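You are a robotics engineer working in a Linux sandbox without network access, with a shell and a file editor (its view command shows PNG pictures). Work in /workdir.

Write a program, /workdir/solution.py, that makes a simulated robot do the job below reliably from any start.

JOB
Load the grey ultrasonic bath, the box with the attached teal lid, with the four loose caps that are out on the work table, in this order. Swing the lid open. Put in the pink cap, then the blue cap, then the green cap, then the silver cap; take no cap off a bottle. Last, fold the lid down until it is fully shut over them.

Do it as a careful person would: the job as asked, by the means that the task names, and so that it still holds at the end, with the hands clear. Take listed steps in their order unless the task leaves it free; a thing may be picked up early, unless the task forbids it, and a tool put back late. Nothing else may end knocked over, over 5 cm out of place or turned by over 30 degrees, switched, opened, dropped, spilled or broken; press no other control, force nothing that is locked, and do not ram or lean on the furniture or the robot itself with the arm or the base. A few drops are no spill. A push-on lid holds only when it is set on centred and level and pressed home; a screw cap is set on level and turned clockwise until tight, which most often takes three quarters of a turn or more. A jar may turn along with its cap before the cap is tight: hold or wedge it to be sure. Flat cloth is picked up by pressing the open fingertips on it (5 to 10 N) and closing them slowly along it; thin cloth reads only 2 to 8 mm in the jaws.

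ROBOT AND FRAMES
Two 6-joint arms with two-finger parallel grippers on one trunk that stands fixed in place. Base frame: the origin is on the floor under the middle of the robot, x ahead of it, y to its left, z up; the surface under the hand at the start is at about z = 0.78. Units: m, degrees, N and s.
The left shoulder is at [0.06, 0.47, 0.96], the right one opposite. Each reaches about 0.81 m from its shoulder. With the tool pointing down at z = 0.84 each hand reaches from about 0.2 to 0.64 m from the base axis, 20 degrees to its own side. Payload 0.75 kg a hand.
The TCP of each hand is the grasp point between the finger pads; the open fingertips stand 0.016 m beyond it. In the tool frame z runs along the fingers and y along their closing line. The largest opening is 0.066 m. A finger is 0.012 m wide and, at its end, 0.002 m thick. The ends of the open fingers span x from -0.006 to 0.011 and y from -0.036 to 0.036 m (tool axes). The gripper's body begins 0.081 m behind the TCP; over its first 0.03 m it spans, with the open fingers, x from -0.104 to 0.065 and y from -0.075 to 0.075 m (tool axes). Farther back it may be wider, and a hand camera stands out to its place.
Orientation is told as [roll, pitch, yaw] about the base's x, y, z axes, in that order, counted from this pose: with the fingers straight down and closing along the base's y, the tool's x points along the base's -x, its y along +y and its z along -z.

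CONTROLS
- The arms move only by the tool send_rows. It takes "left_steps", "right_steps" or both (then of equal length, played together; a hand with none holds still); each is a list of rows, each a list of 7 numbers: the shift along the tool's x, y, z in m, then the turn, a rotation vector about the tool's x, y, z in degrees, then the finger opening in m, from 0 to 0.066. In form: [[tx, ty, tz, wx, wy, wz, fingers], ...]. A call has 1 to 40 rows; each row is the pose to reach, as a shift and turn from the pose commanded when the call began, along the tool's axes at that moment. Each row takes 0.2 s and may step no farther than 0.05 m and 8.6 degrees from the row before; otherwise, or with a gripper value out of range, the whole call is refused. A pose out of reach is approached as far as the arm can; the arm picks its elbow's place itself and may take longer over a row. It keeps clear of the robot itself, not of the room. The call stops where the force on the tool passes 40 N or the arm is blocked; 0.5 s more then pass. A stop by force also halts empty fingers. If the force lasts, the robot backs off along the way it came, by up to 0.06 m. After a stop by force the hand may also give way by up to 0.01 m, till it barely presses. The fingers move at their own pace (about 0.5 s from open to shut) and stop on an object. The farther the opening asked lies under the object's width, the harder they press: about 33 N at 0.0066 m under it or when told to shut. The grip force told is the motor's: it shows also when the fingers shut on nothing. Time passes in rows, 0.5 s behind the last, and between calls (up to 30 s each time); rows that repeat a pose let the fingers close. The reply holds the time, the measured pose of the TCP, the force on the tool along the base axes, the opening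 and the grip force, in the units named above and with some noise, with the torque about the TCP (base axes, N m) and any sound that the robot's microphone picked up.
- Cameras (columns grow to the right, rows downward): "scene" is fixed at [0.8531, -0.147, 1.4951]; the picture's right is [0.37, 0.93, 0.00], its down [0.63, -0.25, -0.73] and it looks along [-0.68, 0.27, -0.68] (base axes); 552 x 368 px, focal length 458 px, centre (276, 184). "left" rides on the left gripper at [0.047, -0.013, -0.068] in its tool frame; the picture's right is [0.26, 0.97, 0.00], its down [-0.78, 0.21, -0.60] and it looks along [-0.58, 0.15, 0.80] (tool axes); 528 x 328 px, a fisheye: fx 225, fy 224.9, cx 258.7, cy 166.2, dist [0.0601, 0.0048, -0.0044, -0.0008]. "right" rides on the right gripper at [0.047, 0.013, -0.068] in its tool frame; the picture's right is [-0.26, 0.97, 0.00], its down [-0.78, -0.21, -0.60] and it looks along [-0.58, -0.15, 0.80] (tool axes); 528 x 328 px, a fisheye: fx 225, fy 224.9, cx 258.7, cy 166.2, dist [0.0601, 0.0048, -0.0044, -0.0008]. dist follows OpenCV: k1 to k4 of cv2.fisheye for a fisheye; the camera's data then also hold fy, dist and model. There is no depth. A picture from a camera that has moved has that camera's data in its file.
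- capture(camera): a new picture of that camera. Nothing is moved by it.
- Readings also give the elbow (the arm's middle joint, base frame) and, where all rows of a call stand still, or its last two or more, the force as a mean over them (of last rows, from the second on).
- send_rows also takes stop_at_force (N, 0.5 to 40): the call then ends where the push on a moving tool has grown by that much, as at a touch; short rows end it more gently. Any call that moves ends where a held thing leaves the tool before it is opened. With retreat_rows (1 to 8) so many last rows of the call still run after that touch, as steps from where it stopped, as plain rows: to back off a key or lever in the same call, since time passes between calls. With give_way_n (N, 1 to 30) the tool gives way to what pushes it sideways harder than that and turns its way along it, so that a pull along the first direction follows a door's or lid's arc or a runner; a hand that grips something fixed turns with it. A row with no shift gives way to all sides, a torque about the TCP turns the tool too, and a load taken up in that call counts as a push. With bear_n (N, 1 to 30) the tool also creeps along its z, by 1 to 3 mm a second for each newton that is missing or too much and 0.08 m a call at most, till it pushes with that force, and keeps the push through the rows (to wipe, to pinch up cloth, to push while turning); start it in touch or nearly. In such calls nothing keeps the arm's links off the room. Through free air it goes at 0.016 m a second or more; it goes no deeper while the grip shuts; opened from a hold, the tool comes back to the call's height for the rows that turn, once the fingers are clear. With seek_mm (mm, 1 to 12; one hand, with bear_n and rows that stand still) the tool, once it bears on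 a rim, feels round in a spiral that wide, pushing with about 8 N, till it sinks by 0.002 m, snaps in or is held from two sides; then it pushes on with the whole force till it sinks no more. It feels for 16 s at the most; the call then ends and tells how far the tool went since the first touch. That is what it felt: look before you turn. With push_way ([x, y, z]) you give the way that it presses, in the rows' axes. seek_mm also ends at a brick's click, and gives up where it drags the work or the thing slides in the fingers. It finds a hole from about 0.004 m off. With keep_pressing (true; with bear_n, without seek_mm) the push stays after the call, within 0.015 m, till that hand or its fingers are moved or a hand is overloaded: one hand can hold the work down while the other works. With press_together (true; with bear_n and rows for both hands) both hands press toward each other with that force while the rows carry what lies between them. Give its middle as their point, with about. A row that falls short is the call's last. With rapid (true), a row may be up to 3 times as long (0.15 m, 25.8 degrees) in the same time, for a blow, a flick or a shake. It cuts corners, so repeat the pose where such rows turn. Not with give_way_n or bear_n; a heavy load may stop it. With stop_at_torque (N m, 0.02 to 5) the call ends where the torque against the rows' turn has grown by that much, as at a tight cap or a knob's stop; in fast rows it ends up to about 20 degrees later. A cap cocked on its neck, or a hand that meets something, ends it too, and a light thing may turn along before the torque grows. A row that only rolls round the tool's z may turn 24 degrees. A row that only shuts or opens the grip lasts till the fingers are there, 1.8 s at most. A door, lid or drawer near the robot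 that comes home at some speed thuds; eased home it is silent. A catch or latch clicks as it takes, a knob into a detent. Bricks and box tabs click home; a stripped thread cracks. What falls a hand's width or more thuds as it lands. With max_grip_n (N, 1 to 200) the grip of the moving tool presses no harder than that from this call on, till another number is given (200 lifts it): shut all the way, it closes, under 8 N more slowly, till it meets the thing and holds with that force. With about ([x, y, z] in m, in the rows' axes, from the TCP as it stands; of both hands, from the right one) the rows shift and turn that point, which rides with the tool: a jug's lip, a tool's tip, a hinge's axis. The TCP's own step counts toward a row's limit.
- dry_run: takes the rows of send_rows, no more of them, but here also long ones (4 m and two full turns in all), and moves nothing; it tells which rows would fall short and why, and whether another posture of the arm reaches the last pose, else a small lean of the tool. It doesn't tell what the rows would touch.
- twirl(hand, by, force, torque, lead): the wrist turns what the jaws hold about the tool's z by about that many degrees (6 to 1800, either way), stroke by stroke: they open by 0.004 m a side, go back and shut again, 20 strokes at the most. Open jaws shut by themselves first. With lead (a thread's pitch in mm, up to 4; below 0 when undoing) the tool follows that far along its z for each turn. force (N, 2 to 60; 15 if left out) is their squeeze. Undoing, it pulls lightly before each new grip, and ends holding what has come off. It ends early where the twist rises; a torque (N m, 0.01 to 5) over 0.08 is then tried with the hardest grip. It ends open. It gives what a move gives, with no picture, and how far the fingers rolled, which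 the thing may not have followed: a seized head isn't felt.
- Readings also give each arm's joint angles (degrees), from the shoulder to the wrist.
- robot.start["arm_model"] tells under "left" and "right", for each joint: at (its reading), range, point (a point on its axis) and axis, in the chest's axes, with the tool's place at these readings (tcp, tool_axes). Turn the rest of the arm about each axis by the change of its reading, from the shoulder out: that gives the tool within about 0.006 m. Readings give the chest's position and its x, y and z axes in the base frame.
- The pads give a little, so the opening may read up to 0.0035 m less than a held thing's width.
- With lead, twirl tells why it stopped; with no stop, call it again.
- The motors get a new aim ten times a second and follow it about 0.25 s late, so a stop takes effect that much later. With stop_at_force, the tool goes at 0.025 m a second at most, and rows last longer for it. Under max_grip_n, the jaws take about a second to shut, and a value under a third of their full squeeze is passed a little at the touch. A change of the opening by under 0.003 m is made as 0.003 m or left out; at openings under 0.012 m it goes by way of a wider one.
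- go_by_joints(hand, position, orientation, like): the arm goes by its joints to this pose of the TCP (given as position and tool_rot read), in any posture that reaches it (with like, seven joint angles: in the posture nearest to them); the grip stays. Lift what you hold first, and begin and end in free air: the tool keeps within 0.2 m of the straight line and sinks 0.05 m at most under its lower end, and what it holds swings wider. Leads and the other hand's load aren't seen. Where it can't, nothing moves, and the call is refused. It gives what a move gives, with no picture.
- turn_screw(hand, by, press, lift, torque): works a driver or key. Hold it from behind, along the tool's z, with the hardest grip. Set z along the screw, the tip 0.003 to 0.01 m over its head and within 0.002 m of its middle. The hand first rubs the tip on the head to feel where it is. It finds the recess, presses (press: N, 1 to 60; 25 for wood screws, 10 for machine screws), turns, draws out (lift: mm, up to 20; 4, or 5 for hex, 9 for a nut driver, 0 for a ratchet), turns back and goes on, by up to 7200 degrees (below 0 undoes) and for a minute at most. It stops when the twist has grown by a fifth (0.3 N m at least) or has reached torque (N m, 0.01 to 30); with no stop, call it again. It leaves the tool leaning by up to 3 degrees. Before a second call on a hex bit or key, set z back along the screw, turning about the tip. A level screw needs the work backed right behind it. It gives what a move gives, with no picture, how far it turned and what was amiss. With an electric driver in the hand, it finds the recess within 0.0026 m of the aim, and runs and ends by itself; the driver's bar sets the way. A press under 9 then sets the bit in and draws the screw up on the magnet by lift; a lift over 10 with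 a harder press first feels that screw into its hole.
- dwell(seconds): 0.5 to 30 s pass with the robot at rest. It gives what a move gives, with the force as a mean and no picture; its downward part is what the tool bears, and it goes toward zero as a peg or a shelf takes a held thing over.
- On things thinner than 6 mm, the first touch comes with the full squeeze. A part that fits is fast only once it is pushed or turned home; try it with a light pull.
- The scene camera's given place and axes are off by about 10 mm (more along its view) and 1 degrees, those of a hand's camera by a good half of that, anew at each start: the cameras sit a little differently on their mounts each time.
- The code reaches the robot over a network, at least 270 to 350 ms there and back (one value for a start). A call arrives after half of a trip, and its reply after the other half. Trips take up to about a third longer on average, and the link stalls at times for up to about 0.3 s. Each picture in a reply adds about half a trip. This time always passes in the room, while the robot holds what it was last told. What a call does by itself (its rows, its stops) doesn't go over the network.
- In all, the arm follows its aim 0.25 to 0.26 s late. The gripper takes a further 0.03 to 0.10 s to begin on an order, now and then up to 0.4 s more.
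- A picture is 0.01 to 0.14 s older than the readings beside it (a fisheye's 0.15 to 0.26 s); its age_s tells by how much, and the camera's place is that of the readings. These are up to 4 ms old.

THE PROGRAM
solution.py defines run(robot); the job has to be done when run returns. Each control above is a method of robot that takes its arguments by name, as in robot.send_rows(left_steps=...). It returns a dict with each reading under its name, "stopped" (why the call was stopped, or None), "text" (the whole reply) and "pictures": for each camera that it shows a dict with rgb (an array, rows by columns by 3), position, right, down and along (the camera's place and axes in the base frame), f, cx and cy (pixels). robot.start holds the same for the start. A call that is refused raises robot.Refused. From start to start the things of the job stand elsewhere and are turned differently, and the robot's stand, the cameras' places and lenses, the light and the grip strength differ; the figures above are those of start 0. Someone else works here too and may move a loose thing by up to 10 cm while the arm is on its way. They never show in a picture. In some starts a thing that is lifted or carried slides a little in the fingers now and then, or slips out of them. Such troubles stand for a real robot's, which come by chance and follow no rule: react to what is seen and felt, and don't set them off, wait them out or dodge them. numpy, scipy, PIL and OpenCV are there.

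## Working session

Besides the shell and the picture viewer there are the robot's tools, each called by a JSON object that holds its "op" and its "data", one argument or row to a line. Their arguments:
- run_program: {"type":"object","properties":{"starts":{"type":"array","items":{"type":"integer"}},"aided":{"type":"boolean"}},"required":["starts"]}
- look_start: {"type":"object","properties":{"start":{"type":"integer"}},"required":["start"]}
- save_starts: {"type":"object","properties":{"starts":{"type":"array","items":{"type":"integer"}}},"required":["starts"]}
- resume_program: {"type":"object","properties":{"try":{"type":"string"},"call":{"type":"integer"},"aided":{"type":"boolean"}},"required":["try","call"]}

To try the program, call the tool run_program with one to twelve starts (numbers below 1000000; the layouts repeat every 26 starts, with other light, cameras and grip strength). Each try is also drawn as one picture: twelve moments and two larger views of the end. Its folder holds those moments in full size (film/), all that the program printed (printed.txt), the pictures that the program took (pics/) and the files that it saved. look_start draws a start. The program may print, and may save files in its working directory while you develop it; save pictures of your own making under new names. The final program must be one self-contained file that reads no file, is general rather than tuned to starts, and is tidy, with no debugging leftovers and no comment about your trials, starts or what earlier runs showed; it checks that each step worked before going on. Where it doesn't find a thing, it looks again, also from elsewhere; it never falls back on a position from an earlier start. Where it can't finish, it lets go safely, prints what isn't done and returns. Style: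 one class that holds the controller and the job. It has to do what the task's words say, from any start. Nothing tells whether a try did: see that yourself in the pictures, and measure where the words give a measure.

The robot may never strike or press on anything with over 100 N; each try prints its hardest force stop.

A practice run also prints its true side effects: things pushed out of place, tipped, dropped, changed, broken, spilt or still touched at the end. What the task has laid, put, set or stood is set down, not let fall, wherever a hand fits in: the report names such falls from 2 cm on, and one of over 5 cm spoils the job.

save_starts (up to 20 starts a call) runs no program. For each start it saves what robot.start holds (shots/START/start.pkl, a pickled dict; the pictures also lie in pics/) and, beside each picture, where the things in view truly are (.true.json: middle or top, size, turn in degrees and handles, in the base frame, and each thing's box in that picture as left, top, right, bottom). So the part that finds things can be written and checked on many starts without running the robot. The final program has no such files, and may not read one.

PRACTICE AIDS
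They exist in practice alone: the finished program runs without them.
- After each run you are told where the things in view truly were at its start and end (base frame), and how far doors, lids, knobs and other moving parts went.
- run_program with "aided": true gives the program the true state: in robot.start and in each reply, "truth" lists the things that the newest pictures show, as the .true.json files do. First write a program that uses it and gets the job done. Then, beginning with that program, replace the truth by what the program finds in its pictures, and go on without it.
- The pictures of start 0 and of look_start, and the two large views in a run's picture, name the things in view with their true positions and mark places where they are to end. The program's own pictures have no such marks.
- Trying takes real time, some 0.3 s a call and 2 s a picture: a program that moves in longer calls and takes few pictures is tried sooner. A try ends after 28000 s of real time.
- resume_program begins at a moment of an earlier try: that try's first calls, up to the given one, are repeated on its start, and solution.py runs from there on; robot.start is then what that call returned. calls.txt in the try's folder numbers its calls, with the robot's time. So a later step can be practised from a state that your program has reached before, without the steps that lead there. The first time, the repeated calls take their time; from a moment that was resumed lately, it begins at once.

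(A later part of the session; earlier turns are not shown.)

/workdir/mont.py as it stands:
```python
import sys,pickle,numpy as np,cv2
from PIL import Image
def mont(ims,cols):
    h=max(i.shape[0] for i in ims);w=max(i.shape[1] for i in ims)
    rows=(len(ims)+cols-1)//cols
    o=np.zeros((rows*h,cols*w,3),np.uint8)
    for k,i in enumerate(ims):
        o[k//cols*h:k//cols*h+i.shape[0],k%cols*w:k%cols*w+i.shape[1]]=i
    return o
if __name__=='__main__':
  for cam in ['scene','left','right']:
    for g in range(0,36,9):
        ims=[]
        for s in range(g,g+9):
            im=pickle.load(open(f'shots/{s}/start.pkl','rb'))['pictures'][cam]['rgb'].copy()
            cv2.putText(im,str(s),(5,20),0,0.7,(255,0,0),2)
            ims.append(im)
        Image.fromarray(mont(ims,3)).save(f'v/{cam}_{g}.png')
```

View /workdir/v/scene_0.png

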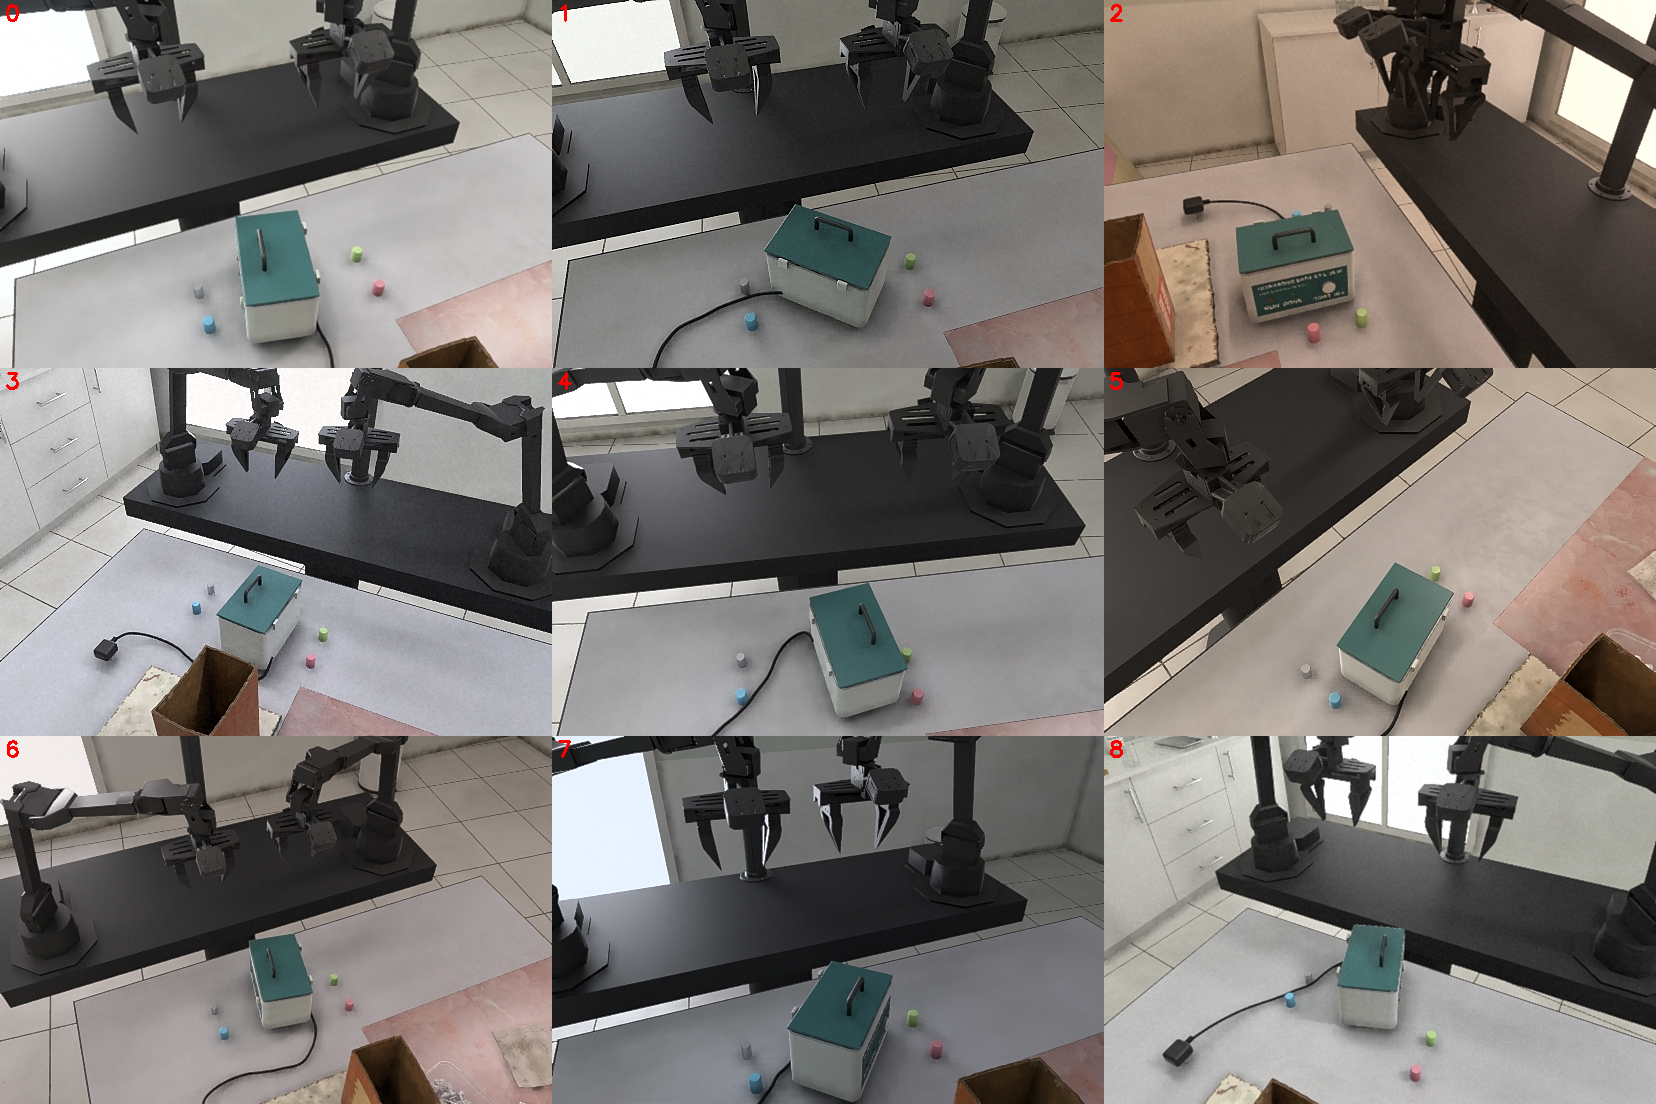

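View /workdir/v/scene_9.png

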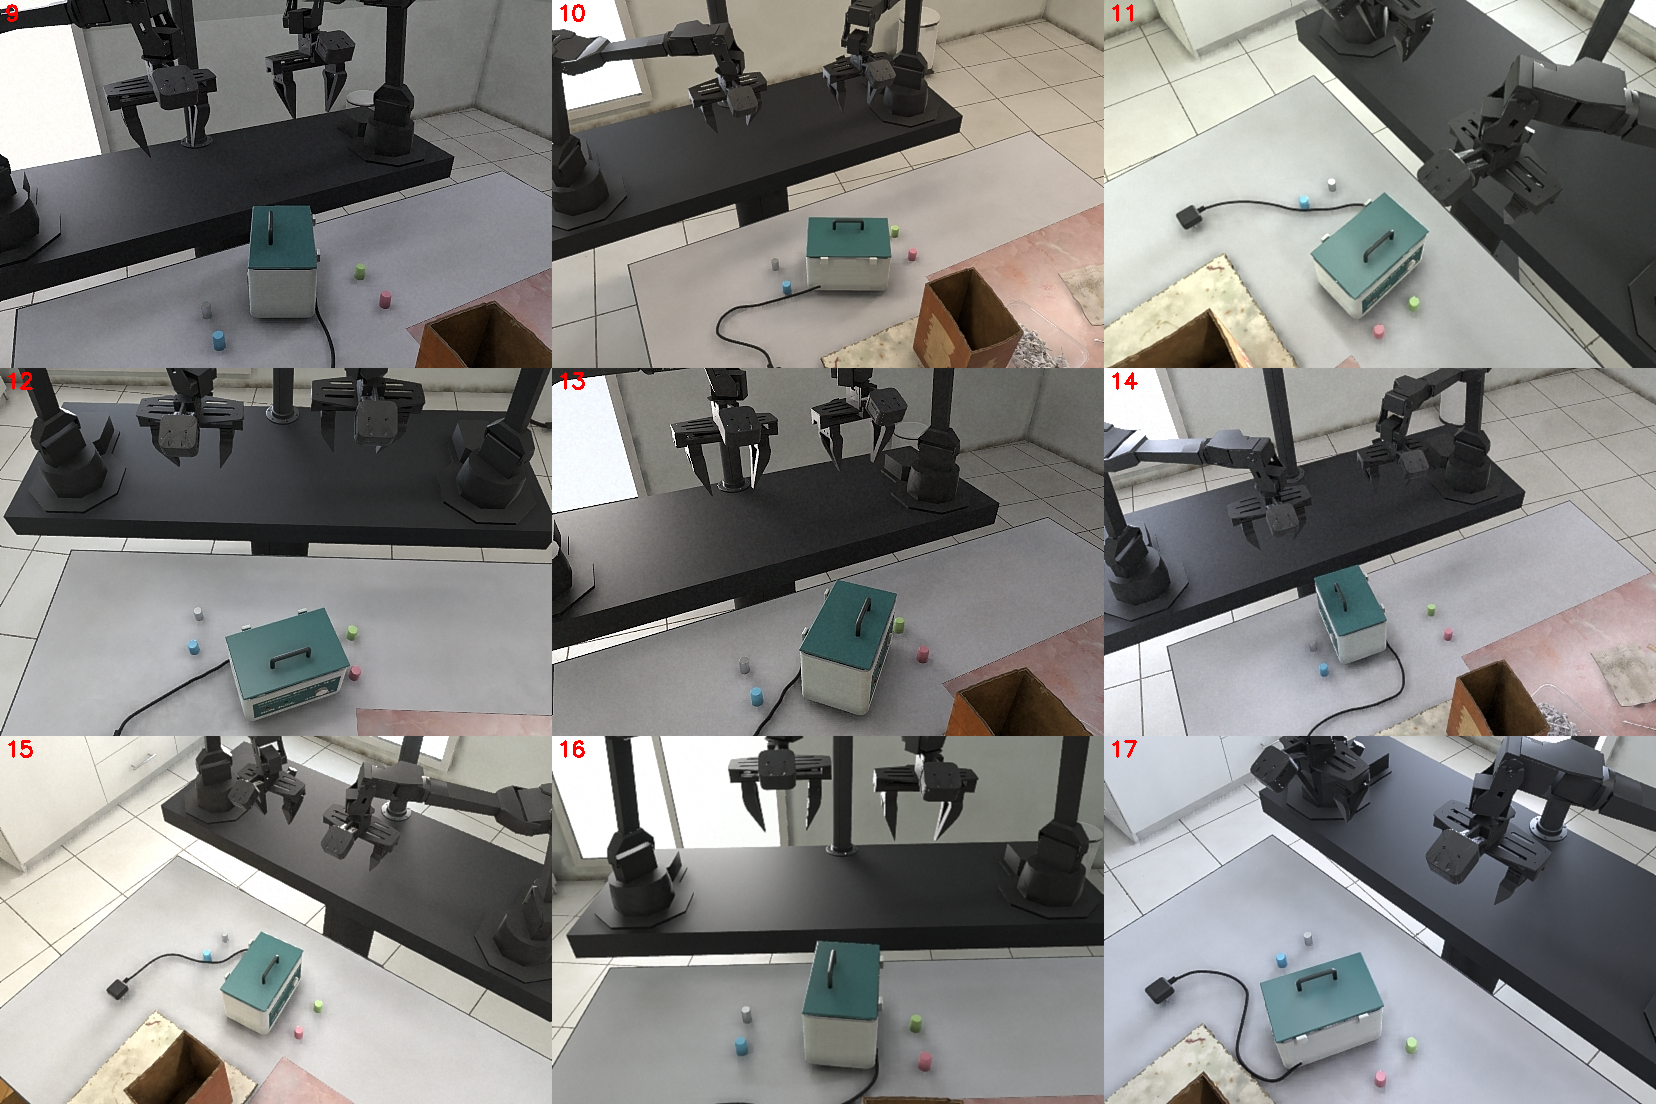

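View /workdir/v/scene_18.png

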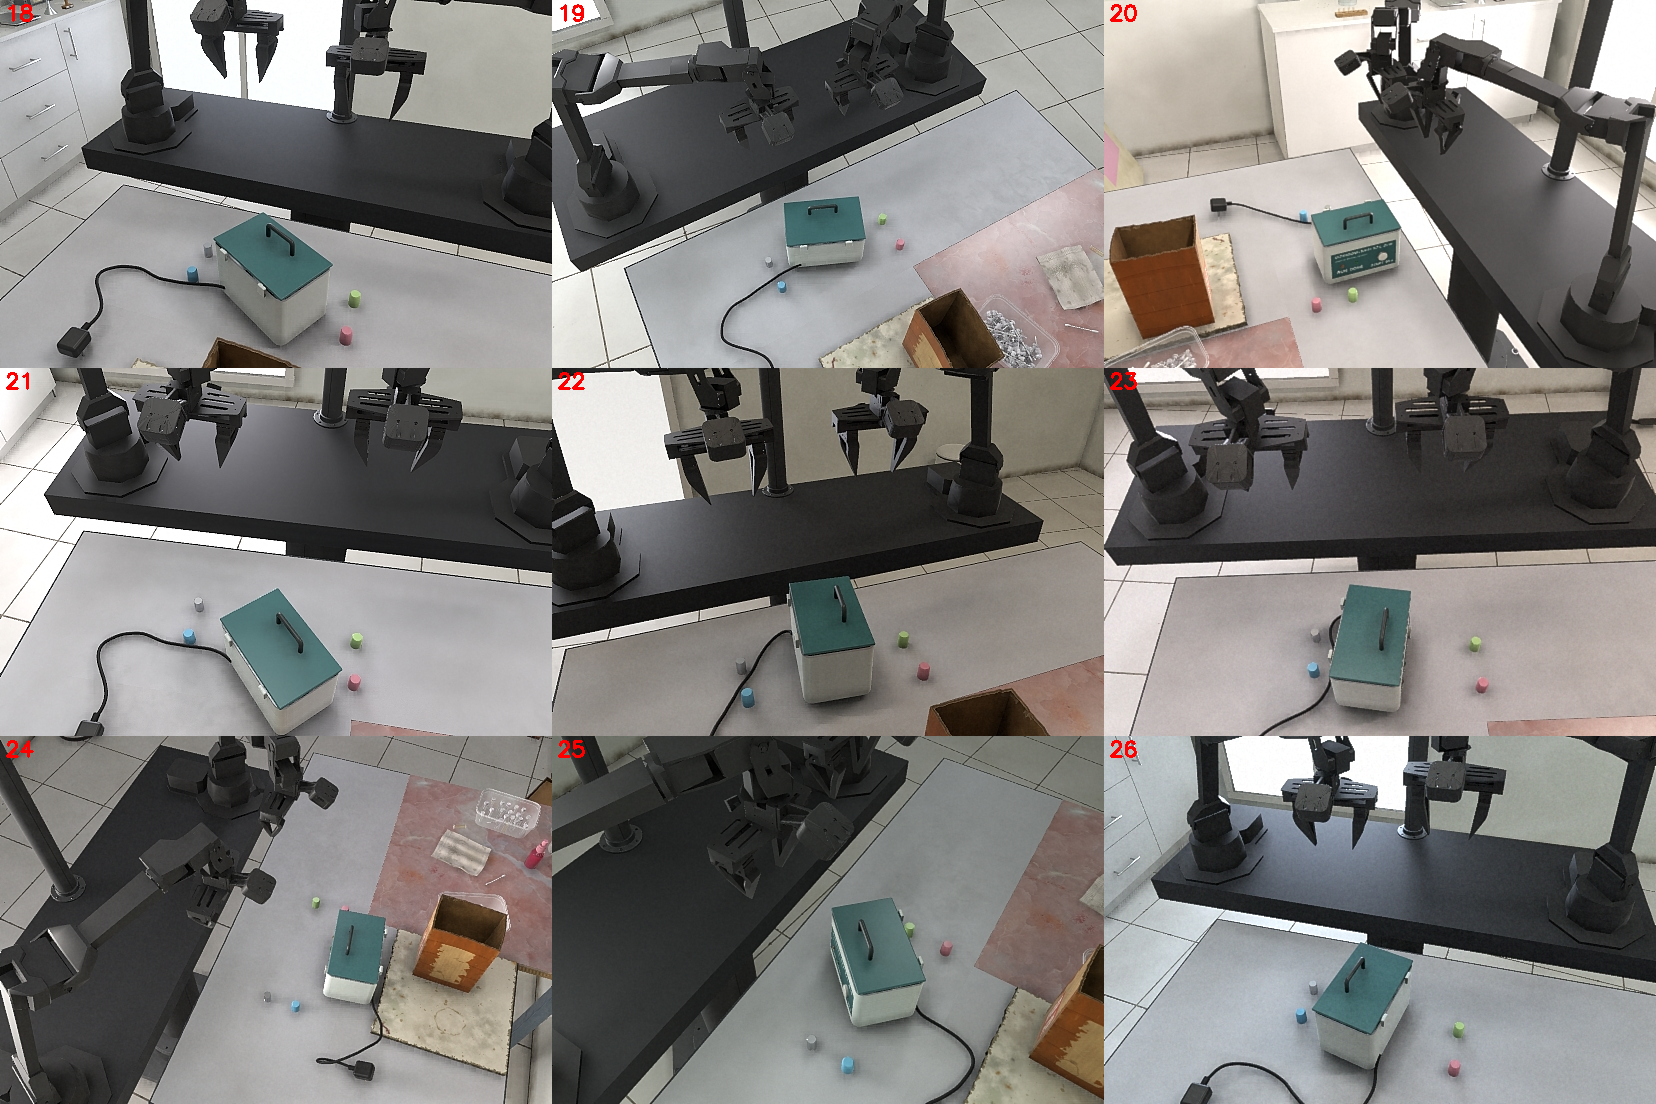

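View /workdir/v/left_0.png

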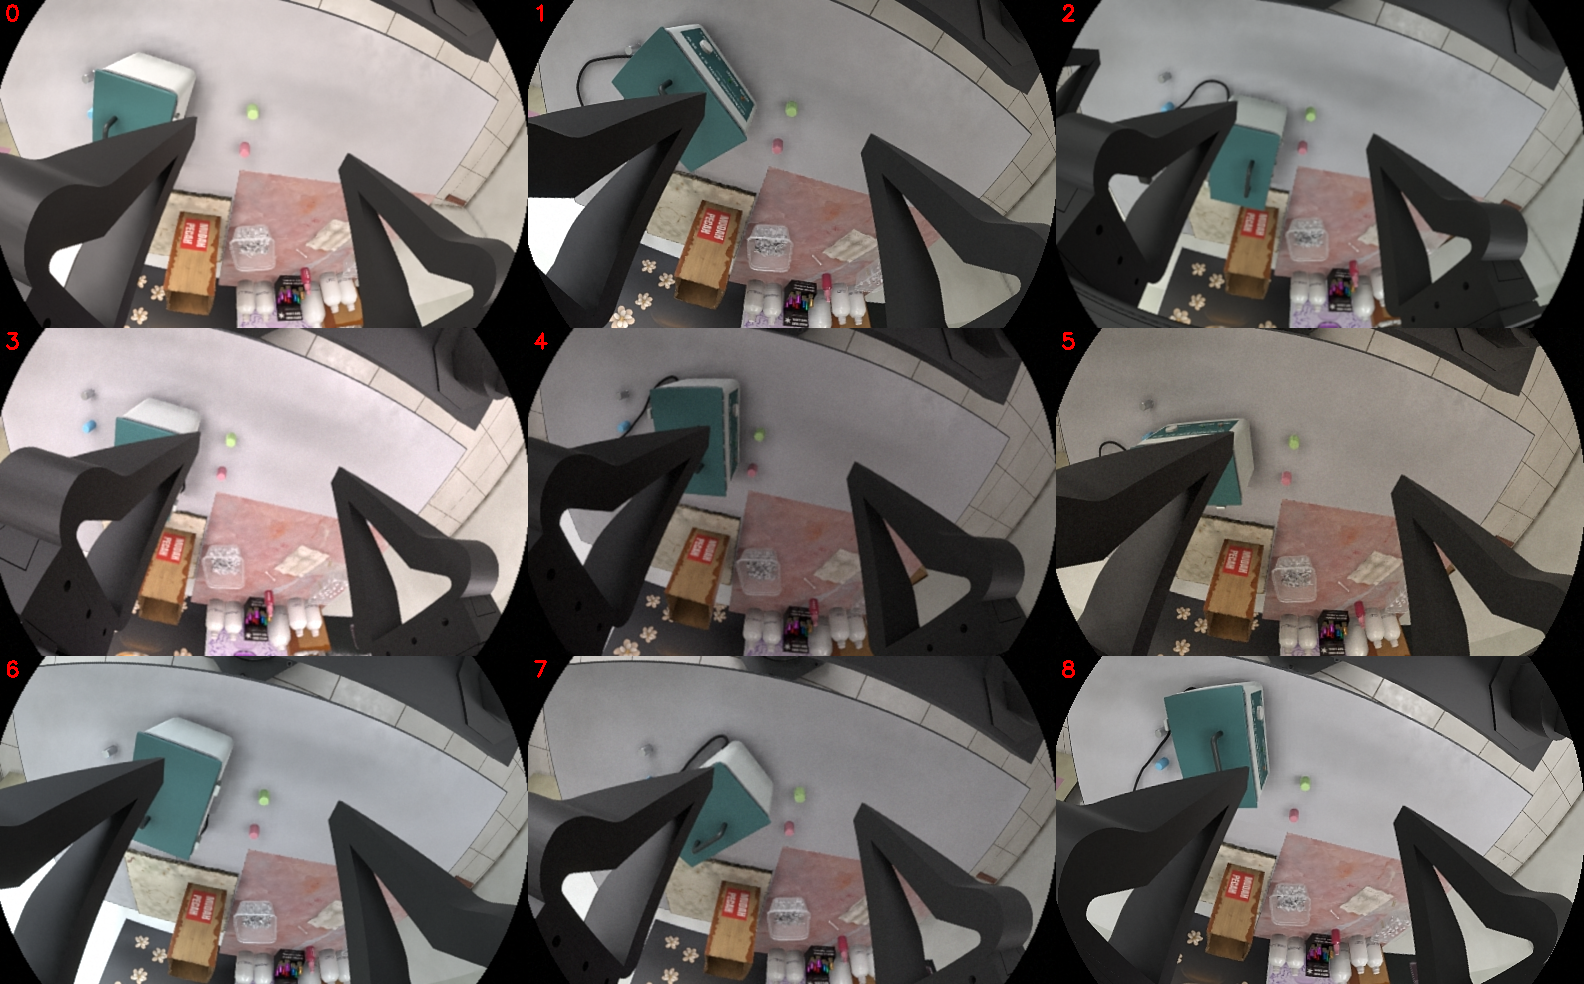

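```bash
cd /workdir; cat > common.py <<'E'
import json,pickle,numpy as np,cv2
from scipy.spatial.transform import Rotation as Rot
R0=np.diag([-1.,1,-1])
def rpy(r): return Rot.from_euler('xyz',r,degrees=True).as_matrix()@R0
def load(s):
    d=pickle.load(open(f'shots/{s}/start.pkl','rb'))
    th={}
    for c in ['scene','left','right']:
        for t in json.load(open(f'shots/{s}/pics/000_{c}.true.json'))['things']:
            th[(t['name'],tuple(t['centre']))]=t
    return d,list(th.values())
def camR(p): return np.array([p['right'],p['down'],p['along']]).T
def project(p,X):
    Q=(np.atleast_2d(X)-p['position'])@camR(p)
    if p.get('model')=='fisheye':
        r=np.hypot(Q[:,0],Q[:,1]);t=np.arctan2(r,Q[:,2]);k=p['dist']
        td=t*(1+k[0]*t**2+k[1]*t**4+k[2]*t**6+k[3]*t**8)
        return np.c_[p['f']*td*Q[:,0]/r+p['cx'],p['fy']*td*Q[:,1]/r+p['cy']]
    return np.c_[p['f']*Q[:,0]/Q[:,2]+p['cx'],p['f']*Q[:,1]/Q[:,2]+p['cy']]
E
cat > t1.py <<'E'
from common import *
np.set_printoptions(precision=3,suppress=True,linewidth=200)
for s in range(0,40,2):
    d,th=load(s)
    o=[]
    for h in ['left','right']:
        p=d['pictures'][h];R=rpy(d[h+'_tool_rot'])
        o.append(f"{R.T@(p['position']-d[h+'_position'])} al{R.T@p['along']} f{p['f']:.0f} {p['rgb'].shape[:2]} {p.get('model')}")
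    print(s,*o, d['pictures']['scene']['rgb'].shape, d['pictures']['scene'].get('model'))
d,th=load(0)
for t in json.load(open('shots/0/pics/000_left.true.json'))['things']:
    b=t['box'];print(t['name'],(b[0]+b[2])/2,(b[1]+b[3])/2,project(d['pictures']['left'],t['centre']))
for t in json.load(open('shots/0/pics/000_right.true.json'))['things']:
    b=t['box'];print(t['name'],(b[0]+b[2])/2,(b[1]+b[3])/2,project(d['pictures']['right'],t['centre']))
for s in [0,1,2,3]:
  d,th=load(s)
  for h in ['left','right']:
    m=d['arm_model'][h];P=np.array(m['point'])
    print(P[1],np.linalg.norm(P[3]-P[1]),np.linalg.norm(P[5]-P[3]),np.linalg.norm(P[4]-P[3]),np.linalg.norm(m['tcp']-P[5]))
E
python3 t1.py
```

```text
0 [ 0.048 -0.013 -0.069] al[-0.577  0.153  0.803] f225 (328, 528) fisheye [ 0.048  0.012 -0.068] al[-0.576 -0.154  0.803] f225 (328, 528) fisheye (368, 552, 3) None
2 [ 0.047 -0.013 -0.069] al[-0.576  0.154  0.803] f225 (328, 528) fisheye [ 0.047  0.013 -0.068] al[-0.576 -0.153  0.803] f225 (328, 528) fisheye (368, 552, 3) None
4 [ 0.048 -0.012 -0.069] al[-0.576  0.155  0.802] f225 (328, 528) fisheye [ 0.048  0.013 -0.068] al[-0.577 -0.15   0.803] f225 (328, 528) fisheye (368, 552, 3) None
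6 [ 0.047 -0.013 -0.069] al[-0.578  0.154  0.802] f225 (328, 528) fisheye [ 0.047  0.012 -0.068] al[-0.578 -0.152  0.802] f225 (328, 528) fisheye (368, 552, 3) None
8 [ 0.048 -0.014 -0.069] al[-0.577  0.153  0.802] f225 (328, 528) fisheye [ 0.047  0.012 -0.067] al[-0.577 -0.152  0.802] f225 (328, 528) fisheye (368, 552, 3) None
10 [ 0.049 -0.012 -0.069] al[-0.576  0.152  0.803] f225 (328, 528) fisheye [ 0.048  0.013 -0.068] al[-0.575 -0.153  0.804] f225 (328, 528) fisheye (368, 552, 3) None
12 [ 0.047 -0.014 -0.069] al[-0.576  0.151  0.803] f225 (328, 528) fisheye [ 0.047  0.012 -0.068] al[-0.577 -0.154  0.802] f225 (328, 528) fisheye (368, 552, 3) None
14 [ 0.047 -0.013 -0.069] al[-0.576  0.152  0.803] f225 (328, 528) fisheye [ 0.047  0.012 -0.068] al[-0.576 -0.154  0.803] f225 (328, 528) fisheye (368, 552, 3) None
16 [ 0.049 -0.013 -0.069] al[-0.578  0.152  0.802] f225 (328, 528) fisheye [ 0.048  0.012 -0.068] al[-0.578 -0.153  0.801] f225 (328, 528) fisheye (368, 552, 3) None
18 [ 0.047 -0.012 -0.069] al[-0.578  0.154  0.801] f225 (328, 528) fisheye [ 0.047  0.013 -0.068] al[-0.578 -0.152  0.802] f225 (328, 528) fisheye (368, 552, 3) None
20 [ 0.048 -0.012 -0.069] al[-0.577  0.151  0.803] f225 (328, 528) fisheye [ 0.048  0.013 -0.068] al[-0.576 -0.154  0.803] f225 (328, 528) fisheye (368, 552, 3) None
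22 [ 0.048 -0.012 -0.069] al[-0.577  0.154  0.802] f225 (328, 528) fisheye [ 0.048  0.013 -0.068] al[-0.577 -0.151  0.803] f225 (328, 528) fisheye (368, 552, 3) None
24 [ 0.047 -0.013 -0.069] al[-0.577  0.153  0.802] f225 (328, 528) fisheye [ 0.047  0.012 -0.068] al[-0.576 -0.153  0.803] f225 (328, 528) fisheye (368, 552, 3) None
26 [ 0.047 -0.012 -0.069] al[-0.576  0.155  0.803] f225 (328, 528) fisheye [ 0.048  0.013 -0.068] al[-0.576 -0.15   0.803] f225 (328, 528) fisheye (368, 552, 3) None
28 [ 0.047 -0.013 -0.069] al[-0.575  0.154  0.803] f225 (328, 528) fisheye [ 0.047  0.013 -0.068] al[-0.575 -0.152  0.804] f225 (328, 528) fisheye (368, 552, 3) None
30 [ 0.047 -0.012 -0.069] al[-0.578  0.152  0.802] f225 (328, 528) fisheye [ 0.047  0.013 -0.068] al[-0.578 -0.153  0.802] f225 (328, 528) fisheye (368, 552, 3) None
32 [ 0.048 -0.012 -0.069] al[-0.577  0.153  0.802] f225 (328, 528) fisheye [ 0.048  0.013 -0.068] al[-0.577 -0.153  0.802] f225 (328, 528) fisheye (368, 552, 3) None
34 [ 0.048 -0.014 -0.069] al[-0.578  0.152  0.802] f225 (328, 528) fisheye [ 0.048  0.012 -0.068] al[-0.578 -0.153  0.802] f225 (328, 528) fisheye (368, 552, 3) None
36 [ 0.048 -0.013 -0.069] al[-0.577  0.153  0.802] f225 (328, 528) fisheye [ 0.047  0.012 -0.068] al[-0.577 -0.153  0.802] f225 (328, 528) fisheye (368, 552, 3) None
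38 [ 0.047 -0.012 -0.069] al[-0.577  0.154  0.802] f225 (328, 528) fisheye [ 0.047  0.013 -0.068] al[-0.577 -0.153  0.802] f225 (328, 528) fisheye (368, 552, 3) None
bath lid 134.5 100.0 [[125.603 133.519]]
spray cap 244.5 150.0 [[242.398 151.495]]
spray cap 90.0 114.0 [[ 97.084 104.369]]
spray cap 253.0 111.5 [[252.331 114.225]]
roll-on cap 88.0 77.5 [[94.75 69.19]]Traceback (most recent call last):
  File "/workdir/t1.py", line 12, in <module>
    b=t['box'];print(t['name'],(b[0]+b[2])/2,(b[1]+b[3])/2,project(d['pictures']['left'],t['centre']))
      ~^^^^^^^
KeyError: 'box'
```

```bash
cd /workdir; cat > t2.py <<'E'
from common import *
from mont import mont
from PIL import Image
ims=[]
for s,box in [(2,(200,0,400,150)),(20,(220,20,420,170)),(11,(300,50,500,230)),(5,(60,30,260,200)),(16,(150,0,350,150)),(17,(280,20,480,180))]:
    d,th=load(s);im=d['pictures']['scene']['rgb'][box[1]:box[3],box[0]:box[2]]
    im=(255*(im/255.)**0.55).astype(np.uint8)
    ims.append(cv2.resize(im,None,fx=2.7,fy=2.7,interpolation=cv2.INTER_CUBIC))
Image.fromarray(mont(ims,3)).save('v/a.png')
E
python3 t2.py
```

```text
(no output)
```

View /workdir/v/a.png

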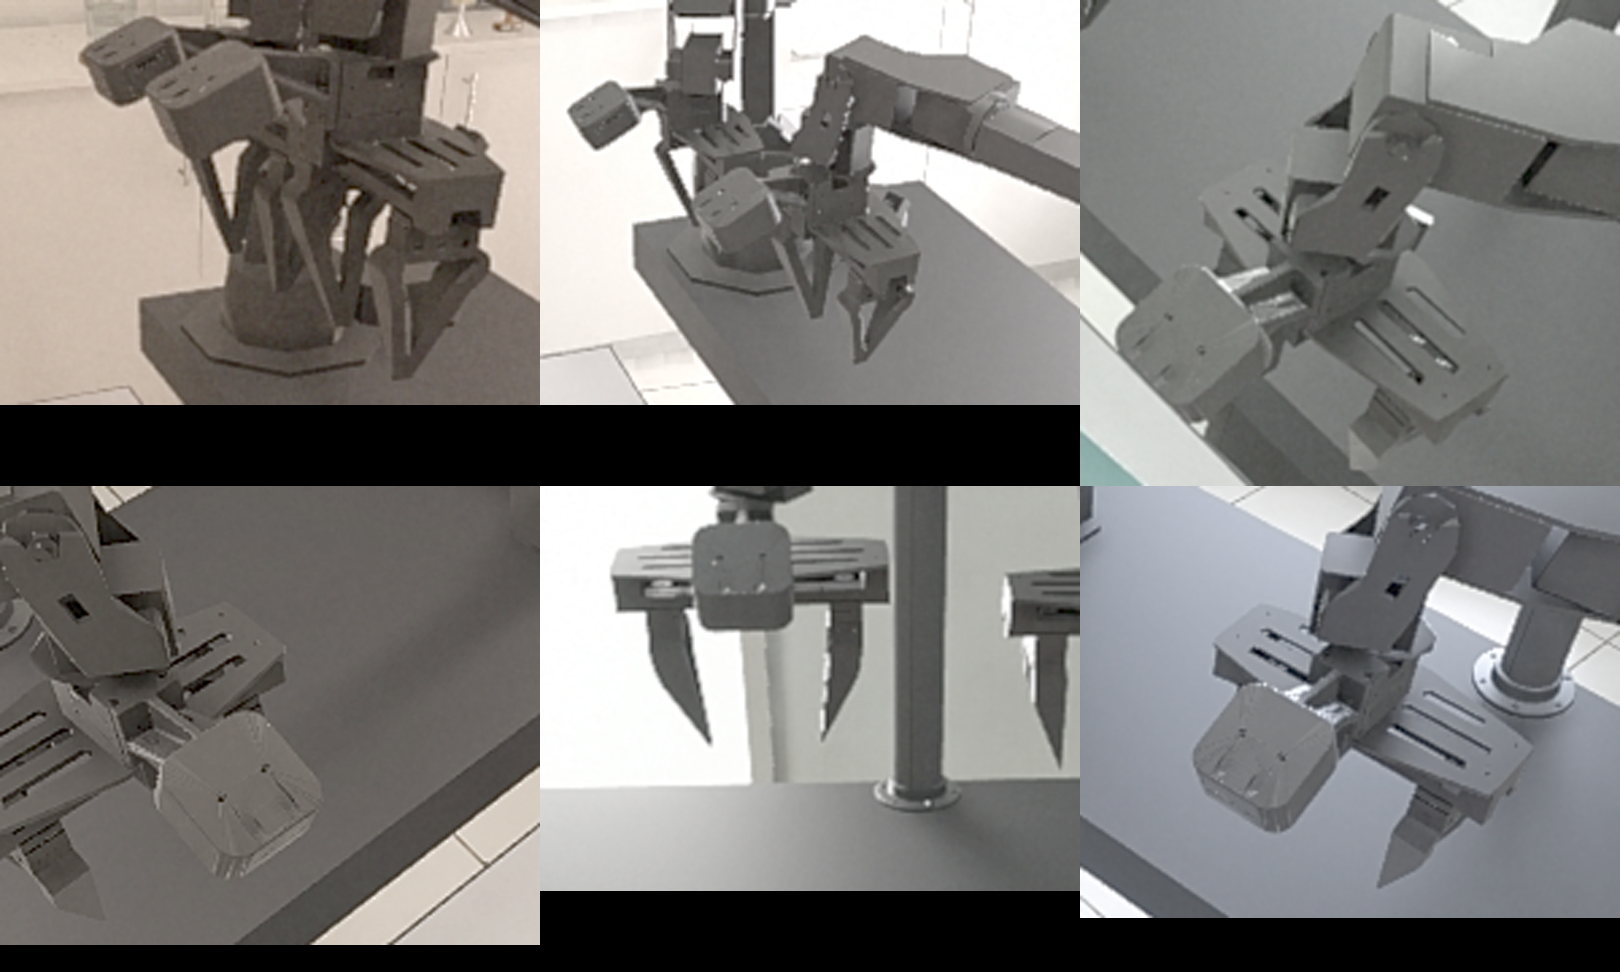

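```bash
cd /workdir; cat > kin.py <<'E'
import numpy as np
from scipy.spatial.transform import Rotation as Rot
R0=np.diag([-1.,1,-1])
def rpy(r): return Rot.from_euler('xyz',r,degrees=True).as_matrix()@R0
def to_rpy(R): return Rot.from_matrix(R@R0).as_euler('xyz',degrees=True)
def unit(v):
    v=np.asarray(v,float);return v/np.linalg.norm(v,axis=-1,keepdims=True)
def frame(z,x):
    z=unit(z);x=np.asarray(x,float);x=unit(x-z*(x@z));return np.c_[x,np.cross(z,x),z]
def poe(model,q,chest):
    R=np.eye(3);t=np.zeros(3)
    for a,p,q0,q1 in zip(model['axis'],model['point'],model['at'],q):
        a=np.array(a)
        if not a.any(): continue
        Ri=Rot.from_rotvec(unit(a)*np.radians(q1-q0)).as_matrix();p=np.array(p)
        t=t+R@(p-Ri@p);R=R@Ri
    return R@model['tcp']+t+chest,R@np.array(model['tool_axes']).T
E
cat > solution.py <<'E'
import os,sys,pickle,time
import numpy as np
print(os.getcwd(),os.listdir('.'),__file__ if '__file__' in globals() else None, os.path.exists('/workdir/kin.py'))
from scipy.spatial.transform import Rotation as Rot
R0=np.diag([-1.,1,-1])
def rpy(r): return Rot.from_euler('xyz',r,degrees=True).as_matrix()@R0
def to_rpy(R): return Rot.from_matrix(R@R0).as_euler('xyz',degrees=True)
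def unit(v):
    v=np.asarray(v,float);return v/np.linalg.norm(v,axis=-1,keepdims=True)
def frame(z,x):
    z=unit(z);x=np.asarray(x,float);x=unit(x-z*(x@z));return np.c_[x,np.cross(z,x),z]
def run(robot):
    log=[]
    print([m for m in dir(robot) if not m.startswith('_')])
    cam=robot.start['pictures']['scene']['position']
    p=np.array([0.58,0.0,1.25]);v=unit(p-cam)
    z=unit(np.array([0.76,0.65,0])-v*(v@[0.76,0.65,0]))
    r=robot.go_by_joints(hand='left',position=[0.35,0.4,1.1],orientation=[0,0,0]);print(r['text'])
    for k,x in enumerate([v,np.cross(z,v),-np.cross(z,v)]):
        R=frame(z,x)
        t=time.time()
        try:
            r=robot.go_by_joints(hand='right',position=p.tolist(),orientation=to_rpy(R).tolist())
        except robot.Refused as e:
            print('refused',e);continue
        print(to_rpy(R),r['text'],time.time()-t,list(r['pictures']))
        for g in [0.066,0.0,0.03]:
            t=time.time()
            r=robot.send_rows(right_steps=[[0,0,0,0,0,0,g]]*3);print(r['text'] if k==0 else '',time.time()-t,list(r['pictures']))
            t=time.time()
            c=robot.capture(camera='scene');log.append(c);print(time.time()-t)
            if k==0: c=robot.capture(camera='right');log.append(c)
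    print(c['text'],c.keys())
    r=robot.dry_run(right_steps=[[0,0,0.3,0,0,0,0.03]]);print(r)
    pickle.dump(log,open('log.pkl','wb'))
E
```

```text
(no output)
```

{"op": "run_program", "data": {
  "starts": [5],
  "aided": true
}}

```text
start 5: the program crashed; ended at 3 s after 4 calls; force stops 0; side effects: none; picture: runs/003_start5/film.png
truly, at the start (base frame, m): bath lid middle [0.453, 0.035, 0.903], turned to -0.0 degrees (shut 0.0, open 100.0); spray cap middle [0.49, 0.2, 0.794], turned -90.0 degrees; spray cap middle [0.45, -0.1, 0.794], turned -90.0 degrees; spray cap middle [0.41, 0.2, 0.794], turned -90.0 degrees; roll-on cap middle [0.38, -0.1, 0.794], turned -90.0 degrees; bath start button middle [0.405, -0.019, 0.836], slid to -0.0 (shut 0.0, open 0.003); ultrasonic bath middle [0.458, 0.036, 0.842], turned -78.0 degrees; ultrasonic bath cord middle [0.529, -0.161, 0.795]
truly, at the end (base frame, m): bath lid middle [0.453, 0.035, 0.903], turned to -0.0 degrees (shut 0.0, open 100.0); spray cap middle [0.49, 0.2, 0.794], turned -90.0 degrees; spray cap middle [0.45, -0.1, 0.794], turned -90.0 degrees; spray cap middle [0.41, 0.2, 0.794], turned -90.0 degrees; roll-on cap middle [0.38, -0.1, 0.794], turned -90.0 degrees; bath start button middle [0.405, -0.019, 0.836], slid to -0.0 (shut 0.0, open 0.003); ultrasonic bath middle [0.458, 0.036, 0.842], turned -78.0 degrees; ultrasonic bath cord middle [0.529, -0.161, 0.795]
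truly, parts that move: bath lid turns from 0 (shut) to 100 (open) degrees: -0 at the start, -0 to -0 on the way, -0 at the end; bath start button slides from 0 (shut) to 3 (open) mm: -0 at the start, -0 to -0 on the way, -0 at the end
/workdir/runs/003_start5 ['.link', 'solution.py', 'printed.txt', 'pics'] solution.py True
['Refused', 'start']
t: 1.6
left_position: [0.3534, 0.3984, 1.0929]
left_tool_rot: [0.3, 1.4, 0.0]
left_contact_force: [13.2, -3.5, 8.3]
left_wrist_torque: [0.14, 0.3, 0.05]
left_finger_gap: 0.0661
left_gripper_force: 0.0
left_joint angles: [13.7, -9.7, 0.0, 94.6, 0.0, 96.6, 13.6]
left_elbow: [0.0681, 0.4679, 1.2659]
right_position: [0.2694, -0.1067, 1.0897]
right_tool_rot: [-0.5, 0.4, 0.0]
right_contact_force: [-1.7, -2.7, -2.1]
right_wrist_torque: [0.16, -0.17, -0.01]
right_finger_gap: 0.0661
right_gripper_force: 0.0
right_joint angles: [60.0, 13.1, 0.0, 67.2, 0.1, 100.4, 60.0]
right_elbow: [0.1232, -0.361, 1.239]
chest position: [0.0, 0.0, 0.9599]
chest axes: [[1.0, 0.0, 0.0], [0.0, 1.0, 0.0], [0.0, 0.0, 1.0]]
refused it found no way there; nothing moved
refused it found no way there; nothing moved
refused it found no way there; nothing moved
Traceback (most recent call last):
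  File "solution.py", line 33, in run
    print(c['text'],c.keys())
          ^
UnboundLocalError: cannot access local variable 'c' where it is not associated with a value
```

```bash
cd /workdir; cat > dev.py <<'E'
import time,pickle
from kin import *
np.set_printoptions(precision=4,suppress=True,linewidth=200)
class Dev:
    def __init__(s,robot):
        s.r=robot;s.last=robot.start;s.log=[]
        s.cmd={h:s.pose(h) for h in('left','right')};s.g={h:s.last[h+'_finger_gap'] for h in s.cmd}
        s.g={h:min(0.066,max(0,v)) for h,v in s.g.items()}
    def pose(s,h): return np.array(s.last[h+'_position']),rpy(s.last[h+'_tool_rot'])
    def path(s,h,poses,g=None,step=0.04,turn=7,hold=0,**kw):
        if g is not None: s.g[h]=g
        pts=[];p0,Ra=s.cmd[h]
        for p,R in poses:
            p=np.array(p,float);w=Rot.from_matrix(Ra.T@R).as_rotvec()
            n=max(1,int(np.ceil(max(np.linalg.norm(p-p0)/step,np.degrees(np.linalg.norm(w))/turn))))
            pts+=[(p0+(p-p0)*k/n,Ra@Rot.from_rotvec(w*k/n).as_matrix()) for k in range(1,n+1)]
            p0,Ra=p,R
        pts+=[pts[-1]]*hold
        while pts:
            p0,Ra=s.cmd[h];n=0
            while n<min(40,len(pts)) and Rot.from_matrix(Ra.T@pts[n][1]).magnitude()<2.8: n+=1
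            rows=[[*(Ra.T@(p-p0)),*Rot.from_matrix(Ra.T@R).as_rotvec(degrees=True),s.g[h]] for p,R in pts[:n]]
            s.last=s.r.send_rows(**{h+'_steps':np.array(rows).tolist()},**kw)
            s.cmd[h]=pts[n-1];pts=pts[n:]
            if s.last['stopped']:
                print('STOPPED',s.last['stopped']);s.cmd[h]=s.pose(h);break
        s.rec(h)
        return s.last
    def rec(s,h):
        p,R=s.pose(h);pc,Rc=s.cmd[h]
        print(f"t{s.last['t']:.1f} {h} p",p,'err',(p-pc)*1000,Rot.from_matrix(R@Rc.T).as_rotvec(degrees=True).round(1),'F',s.last[h+'_contact_force'],'gap',s.last[h+'_finger_gap'],s.last[h+'_gripper_force'],'q',s.last[h+'_joint angles'])
    def move(s,h,p,R,g=None,**kw): return s.path(h,[(p,R)],g,**kw)
    def grip(s,h,g,**kw): return s.path(h,[s.cmd[h]],g,hold=2,**kw)
    def cap(s,c,**tag):
        r=s.r.capture(camera=c);r['tag']=tag;r['cmd']=dict(s.cmd);r['read']={k:v for k,v in s.last.items() if k not in('pictures','text')};s.log.append(r);return r
    def save(s): pickle.dump(s.log,open('log.pkl','wb'))
E
cat > solution.py <<'E'
import sys;sys.path.insert(0,'/workdir')
from dev import *
def run(robot):
    d=Dev(robot)
    cam=robot.start['pictures']['scene']['position']
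    p=np.array([0.58,0.0,1.25]);v=unit(p-cam)
    z=unit(np.array([0.76,0.65,0])-v*(v@[0.76,0.65,0]))
    t=time.time()
    r=d.move('left',[0.35,0.4,1.1],R0);print(r['text'],list(r['pictures']),time.time()-t)
    for k,x in enumerate([v,np.cross(z,v),-np.cross(z,v)]):
        R=frame(z,x)
        if k==2: d.move('right',p,frame(z,v))
        d.move('right',p,R)
        for g in [0.066,0.0,0.03]:
            t=time.time()
            d.grip('right',g);t1=time.time()
            c=d.cap('scene');print(t1-t,time.time()-t1)
            if k==0: c=d.cap('right')
    print(c['text'],c.keys())
    r=robot.dry_run(right_steps=[[0,0,0.3,0,0,0,0.03]]);print(r)
    d.save()
E
```

```text
(no output)
```

{"op": "run_program", "data": {
  "starts": [5],
  "aided": true
}}

```text
start 5: the program ran to its end; ended at 39 s after 27 calls; force stops 0; side effects: none; picture: runs/004_start5/film.png
truly, at the start (base frame, m): bath lid middle [0.453, 0.035, 0.903], turned to -0.0 degrees (shut 0.0, open 100.0); spray cap middle [0.49, 0.2, 0.794], turned -90.0 degrees; spray cap middle [0.45, -0.1, 0.794], turned -90.0 degrees; spray cap middle [0.41, 0.2, 0.794], turned -90.0 degrees; roll-on cap middle [0.38, -0.1, 0.794], turned -90.0 degrees; bath start button middle [0.405, -0.019, 0.836], slid to -0.0 (shut 0.0, open 0.003); ultrasonic bath middle [0.458, 0.036, 0.842], turned -78.0 degrees; ultrasonic bath cord middle [0.529, -0.161, 0.795]
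truly, at the end (base frame, m): bath lid middle [0.453, 0.035, 0.903], turned to -0.0 degrees (shut 0.0, open 100.0); spray cap middle [0.49, 0.2, 0.794], turned -90.0 degrees; spray cap middle [0.45, -0.1, 0.794], turned -90.0 degrees; spray cap middle [0.41, 0.2, 0.794], turned -90.0 degrees; roll-on cap middle [0.38, -0.1, 0.794], turned -90.0 degrees; taped carton middle [0.761, 0.12, 0.894], turned -90.0 degrees; ultrasonic bath middle [0.458, 0.036, 0.842], turned -78.0 degrees
truly, parts that move: bath lid turns from 0 (shut) to 100 (open) degrees: -0 at the start, -0 to -0 on the way, -0 at the end; bath start button slides from 0 (shut) to 3 (open) mm: -0 at the start, -0 to -0 on the way, -0 at the end
45.5, 32.2, 0.0, 51.1, -106.9, 12.9, 175.4]
1.1854979991912842 0.5440993309020996
t27.4 right p [ 0.5811 -0.0004  1.2525] err [ 1.1 -0.4  2.5] [-45.3 -28.9 -10.2] F [-5.6, -5.9, 1.4] gap 0.03 0.0 q [45.5, 32.2, 0.0, 51.1, -106.9, 13.0, 85.4]
t30.9 right p [ 0.5815 -0.0007  1.2518] err [ 1.5 -0.7  1.8] [-45.3 -28.8 -10.2] F [-9.4, -9.2, 1.7] gap 0.03 0.0 q [45.5, 32.3, 0.0, 51.1, -107.0, 13.1, -4.4]
t33.3 right p [ 0.5819 -0.0006  1.2509] err [ 1.9 -0.6  0.9] [-45.6 -28.5 -10. ] F [-3.5, -2.2, 0.0] gap 0.0661 0.1 q [45.5, 32.3, 0.0, 51.0, -105.0, 13.1, -6.5]
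1.446936845779419 0.5677175521850586
t35.7 right p [ 0.5819 -0.0006  1.251 ] err [ 1.9 -0.6  1. ] [-45.6 -28.5 -10. ] F [-3.5, -3.6, -1.3] gap 0.0 26.1 q [45.5, 32.3, 0.0, 51.0, -104.6, 13.1, -6.8]
1.0341782569885254 0.5706918239593506
t37.9 right p [ 0.5816 -0.0007  1.2517] err [ 1.6 -0.7  1.7] [-45.5 -28.7 -10.2] F [-2.1, -3.1, 0.3] gap 0.03 0.1 q [45.5, 32.3, 0.0, 51.0, -105.8, 13.1, -5.7]
0.9332590103149414 0.5472738742828369
taken dict_keys(['stopped', 'text', 'taken', 'truth', 'pictures', 'tag', 'cmd', 'read'])
{'stopped': None, 'text': 'right hand would fall short: row 1 (row 1: the arm is stretched; short by 0.264 m and 0.0 degrees; no clear posture reaches the last pose from here)', 'right hand would fall short': 'row 1 (row 1: the arm is stretched; short by 0.264 m and 0.0 degrees; no clear posture reaches the last pose from here)', 'truth': [{'name': 'bath lid', 'centre': [0.453, 0.035, 0.903], 'handles': [[0.435, 0.031, 0.93]], 'moves': 'turns', 'axis': [-0.21, 0.98, 0.0], 'pivot': [0.514, 0.048, 0.901], 'now': -0.0, 'shut_open': [0.0, 100.0]}, {'name': 'spray cap', 'centre': [0.49, 0.2, 0.794], 'size': [0.021, 0.021, 0.027], 'yaw': -90.0, 'tilt': 0, 'foot_top_z': [0.78, 0.807]}, {'name': 'spray cap', 'centre': [0.45, -0.1, 0.794], 'size': [0.021, 0.021, 0.027], 'yaw': -90.0, 'tilt': 0, 'foot_top_z': [0.78, 0.807]}, {'name': 'spray cap', 'centre': [0.41, 0.2, 0.794], 'size': [0.021, 0.021, 0.027], 'yaw': -90.0, 'tilt': 0, 'foot_top_z': [0.78, 0.807]}, {'name': 'roll-on cap', 'centre': [0.38, -0.1, 0.794], 'size': [0.017, 0.017, 0.028], 'yaw': -90.0, 'tilt': 0, 'foot_top_z': [0.78, 0.808]}, {'name': 'taped carton', 'centre': [0.761, 0.12, 0.894], 'size': [0.109, 0.149, 0.204], 'yaw': -90.0, 'tilt': 0, 'foot_top_z': [0.792, 0.996]}, {'name': 'ultrasonic bath',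 'centre': [0.458, 0.036, 0.842], 'size': [0.178, 0.12, 0.124], 'yaw': -78.0, 'tilt': 0, 'foot_top_z': [0.78, 0.904]}], 'pictures': {}}
```

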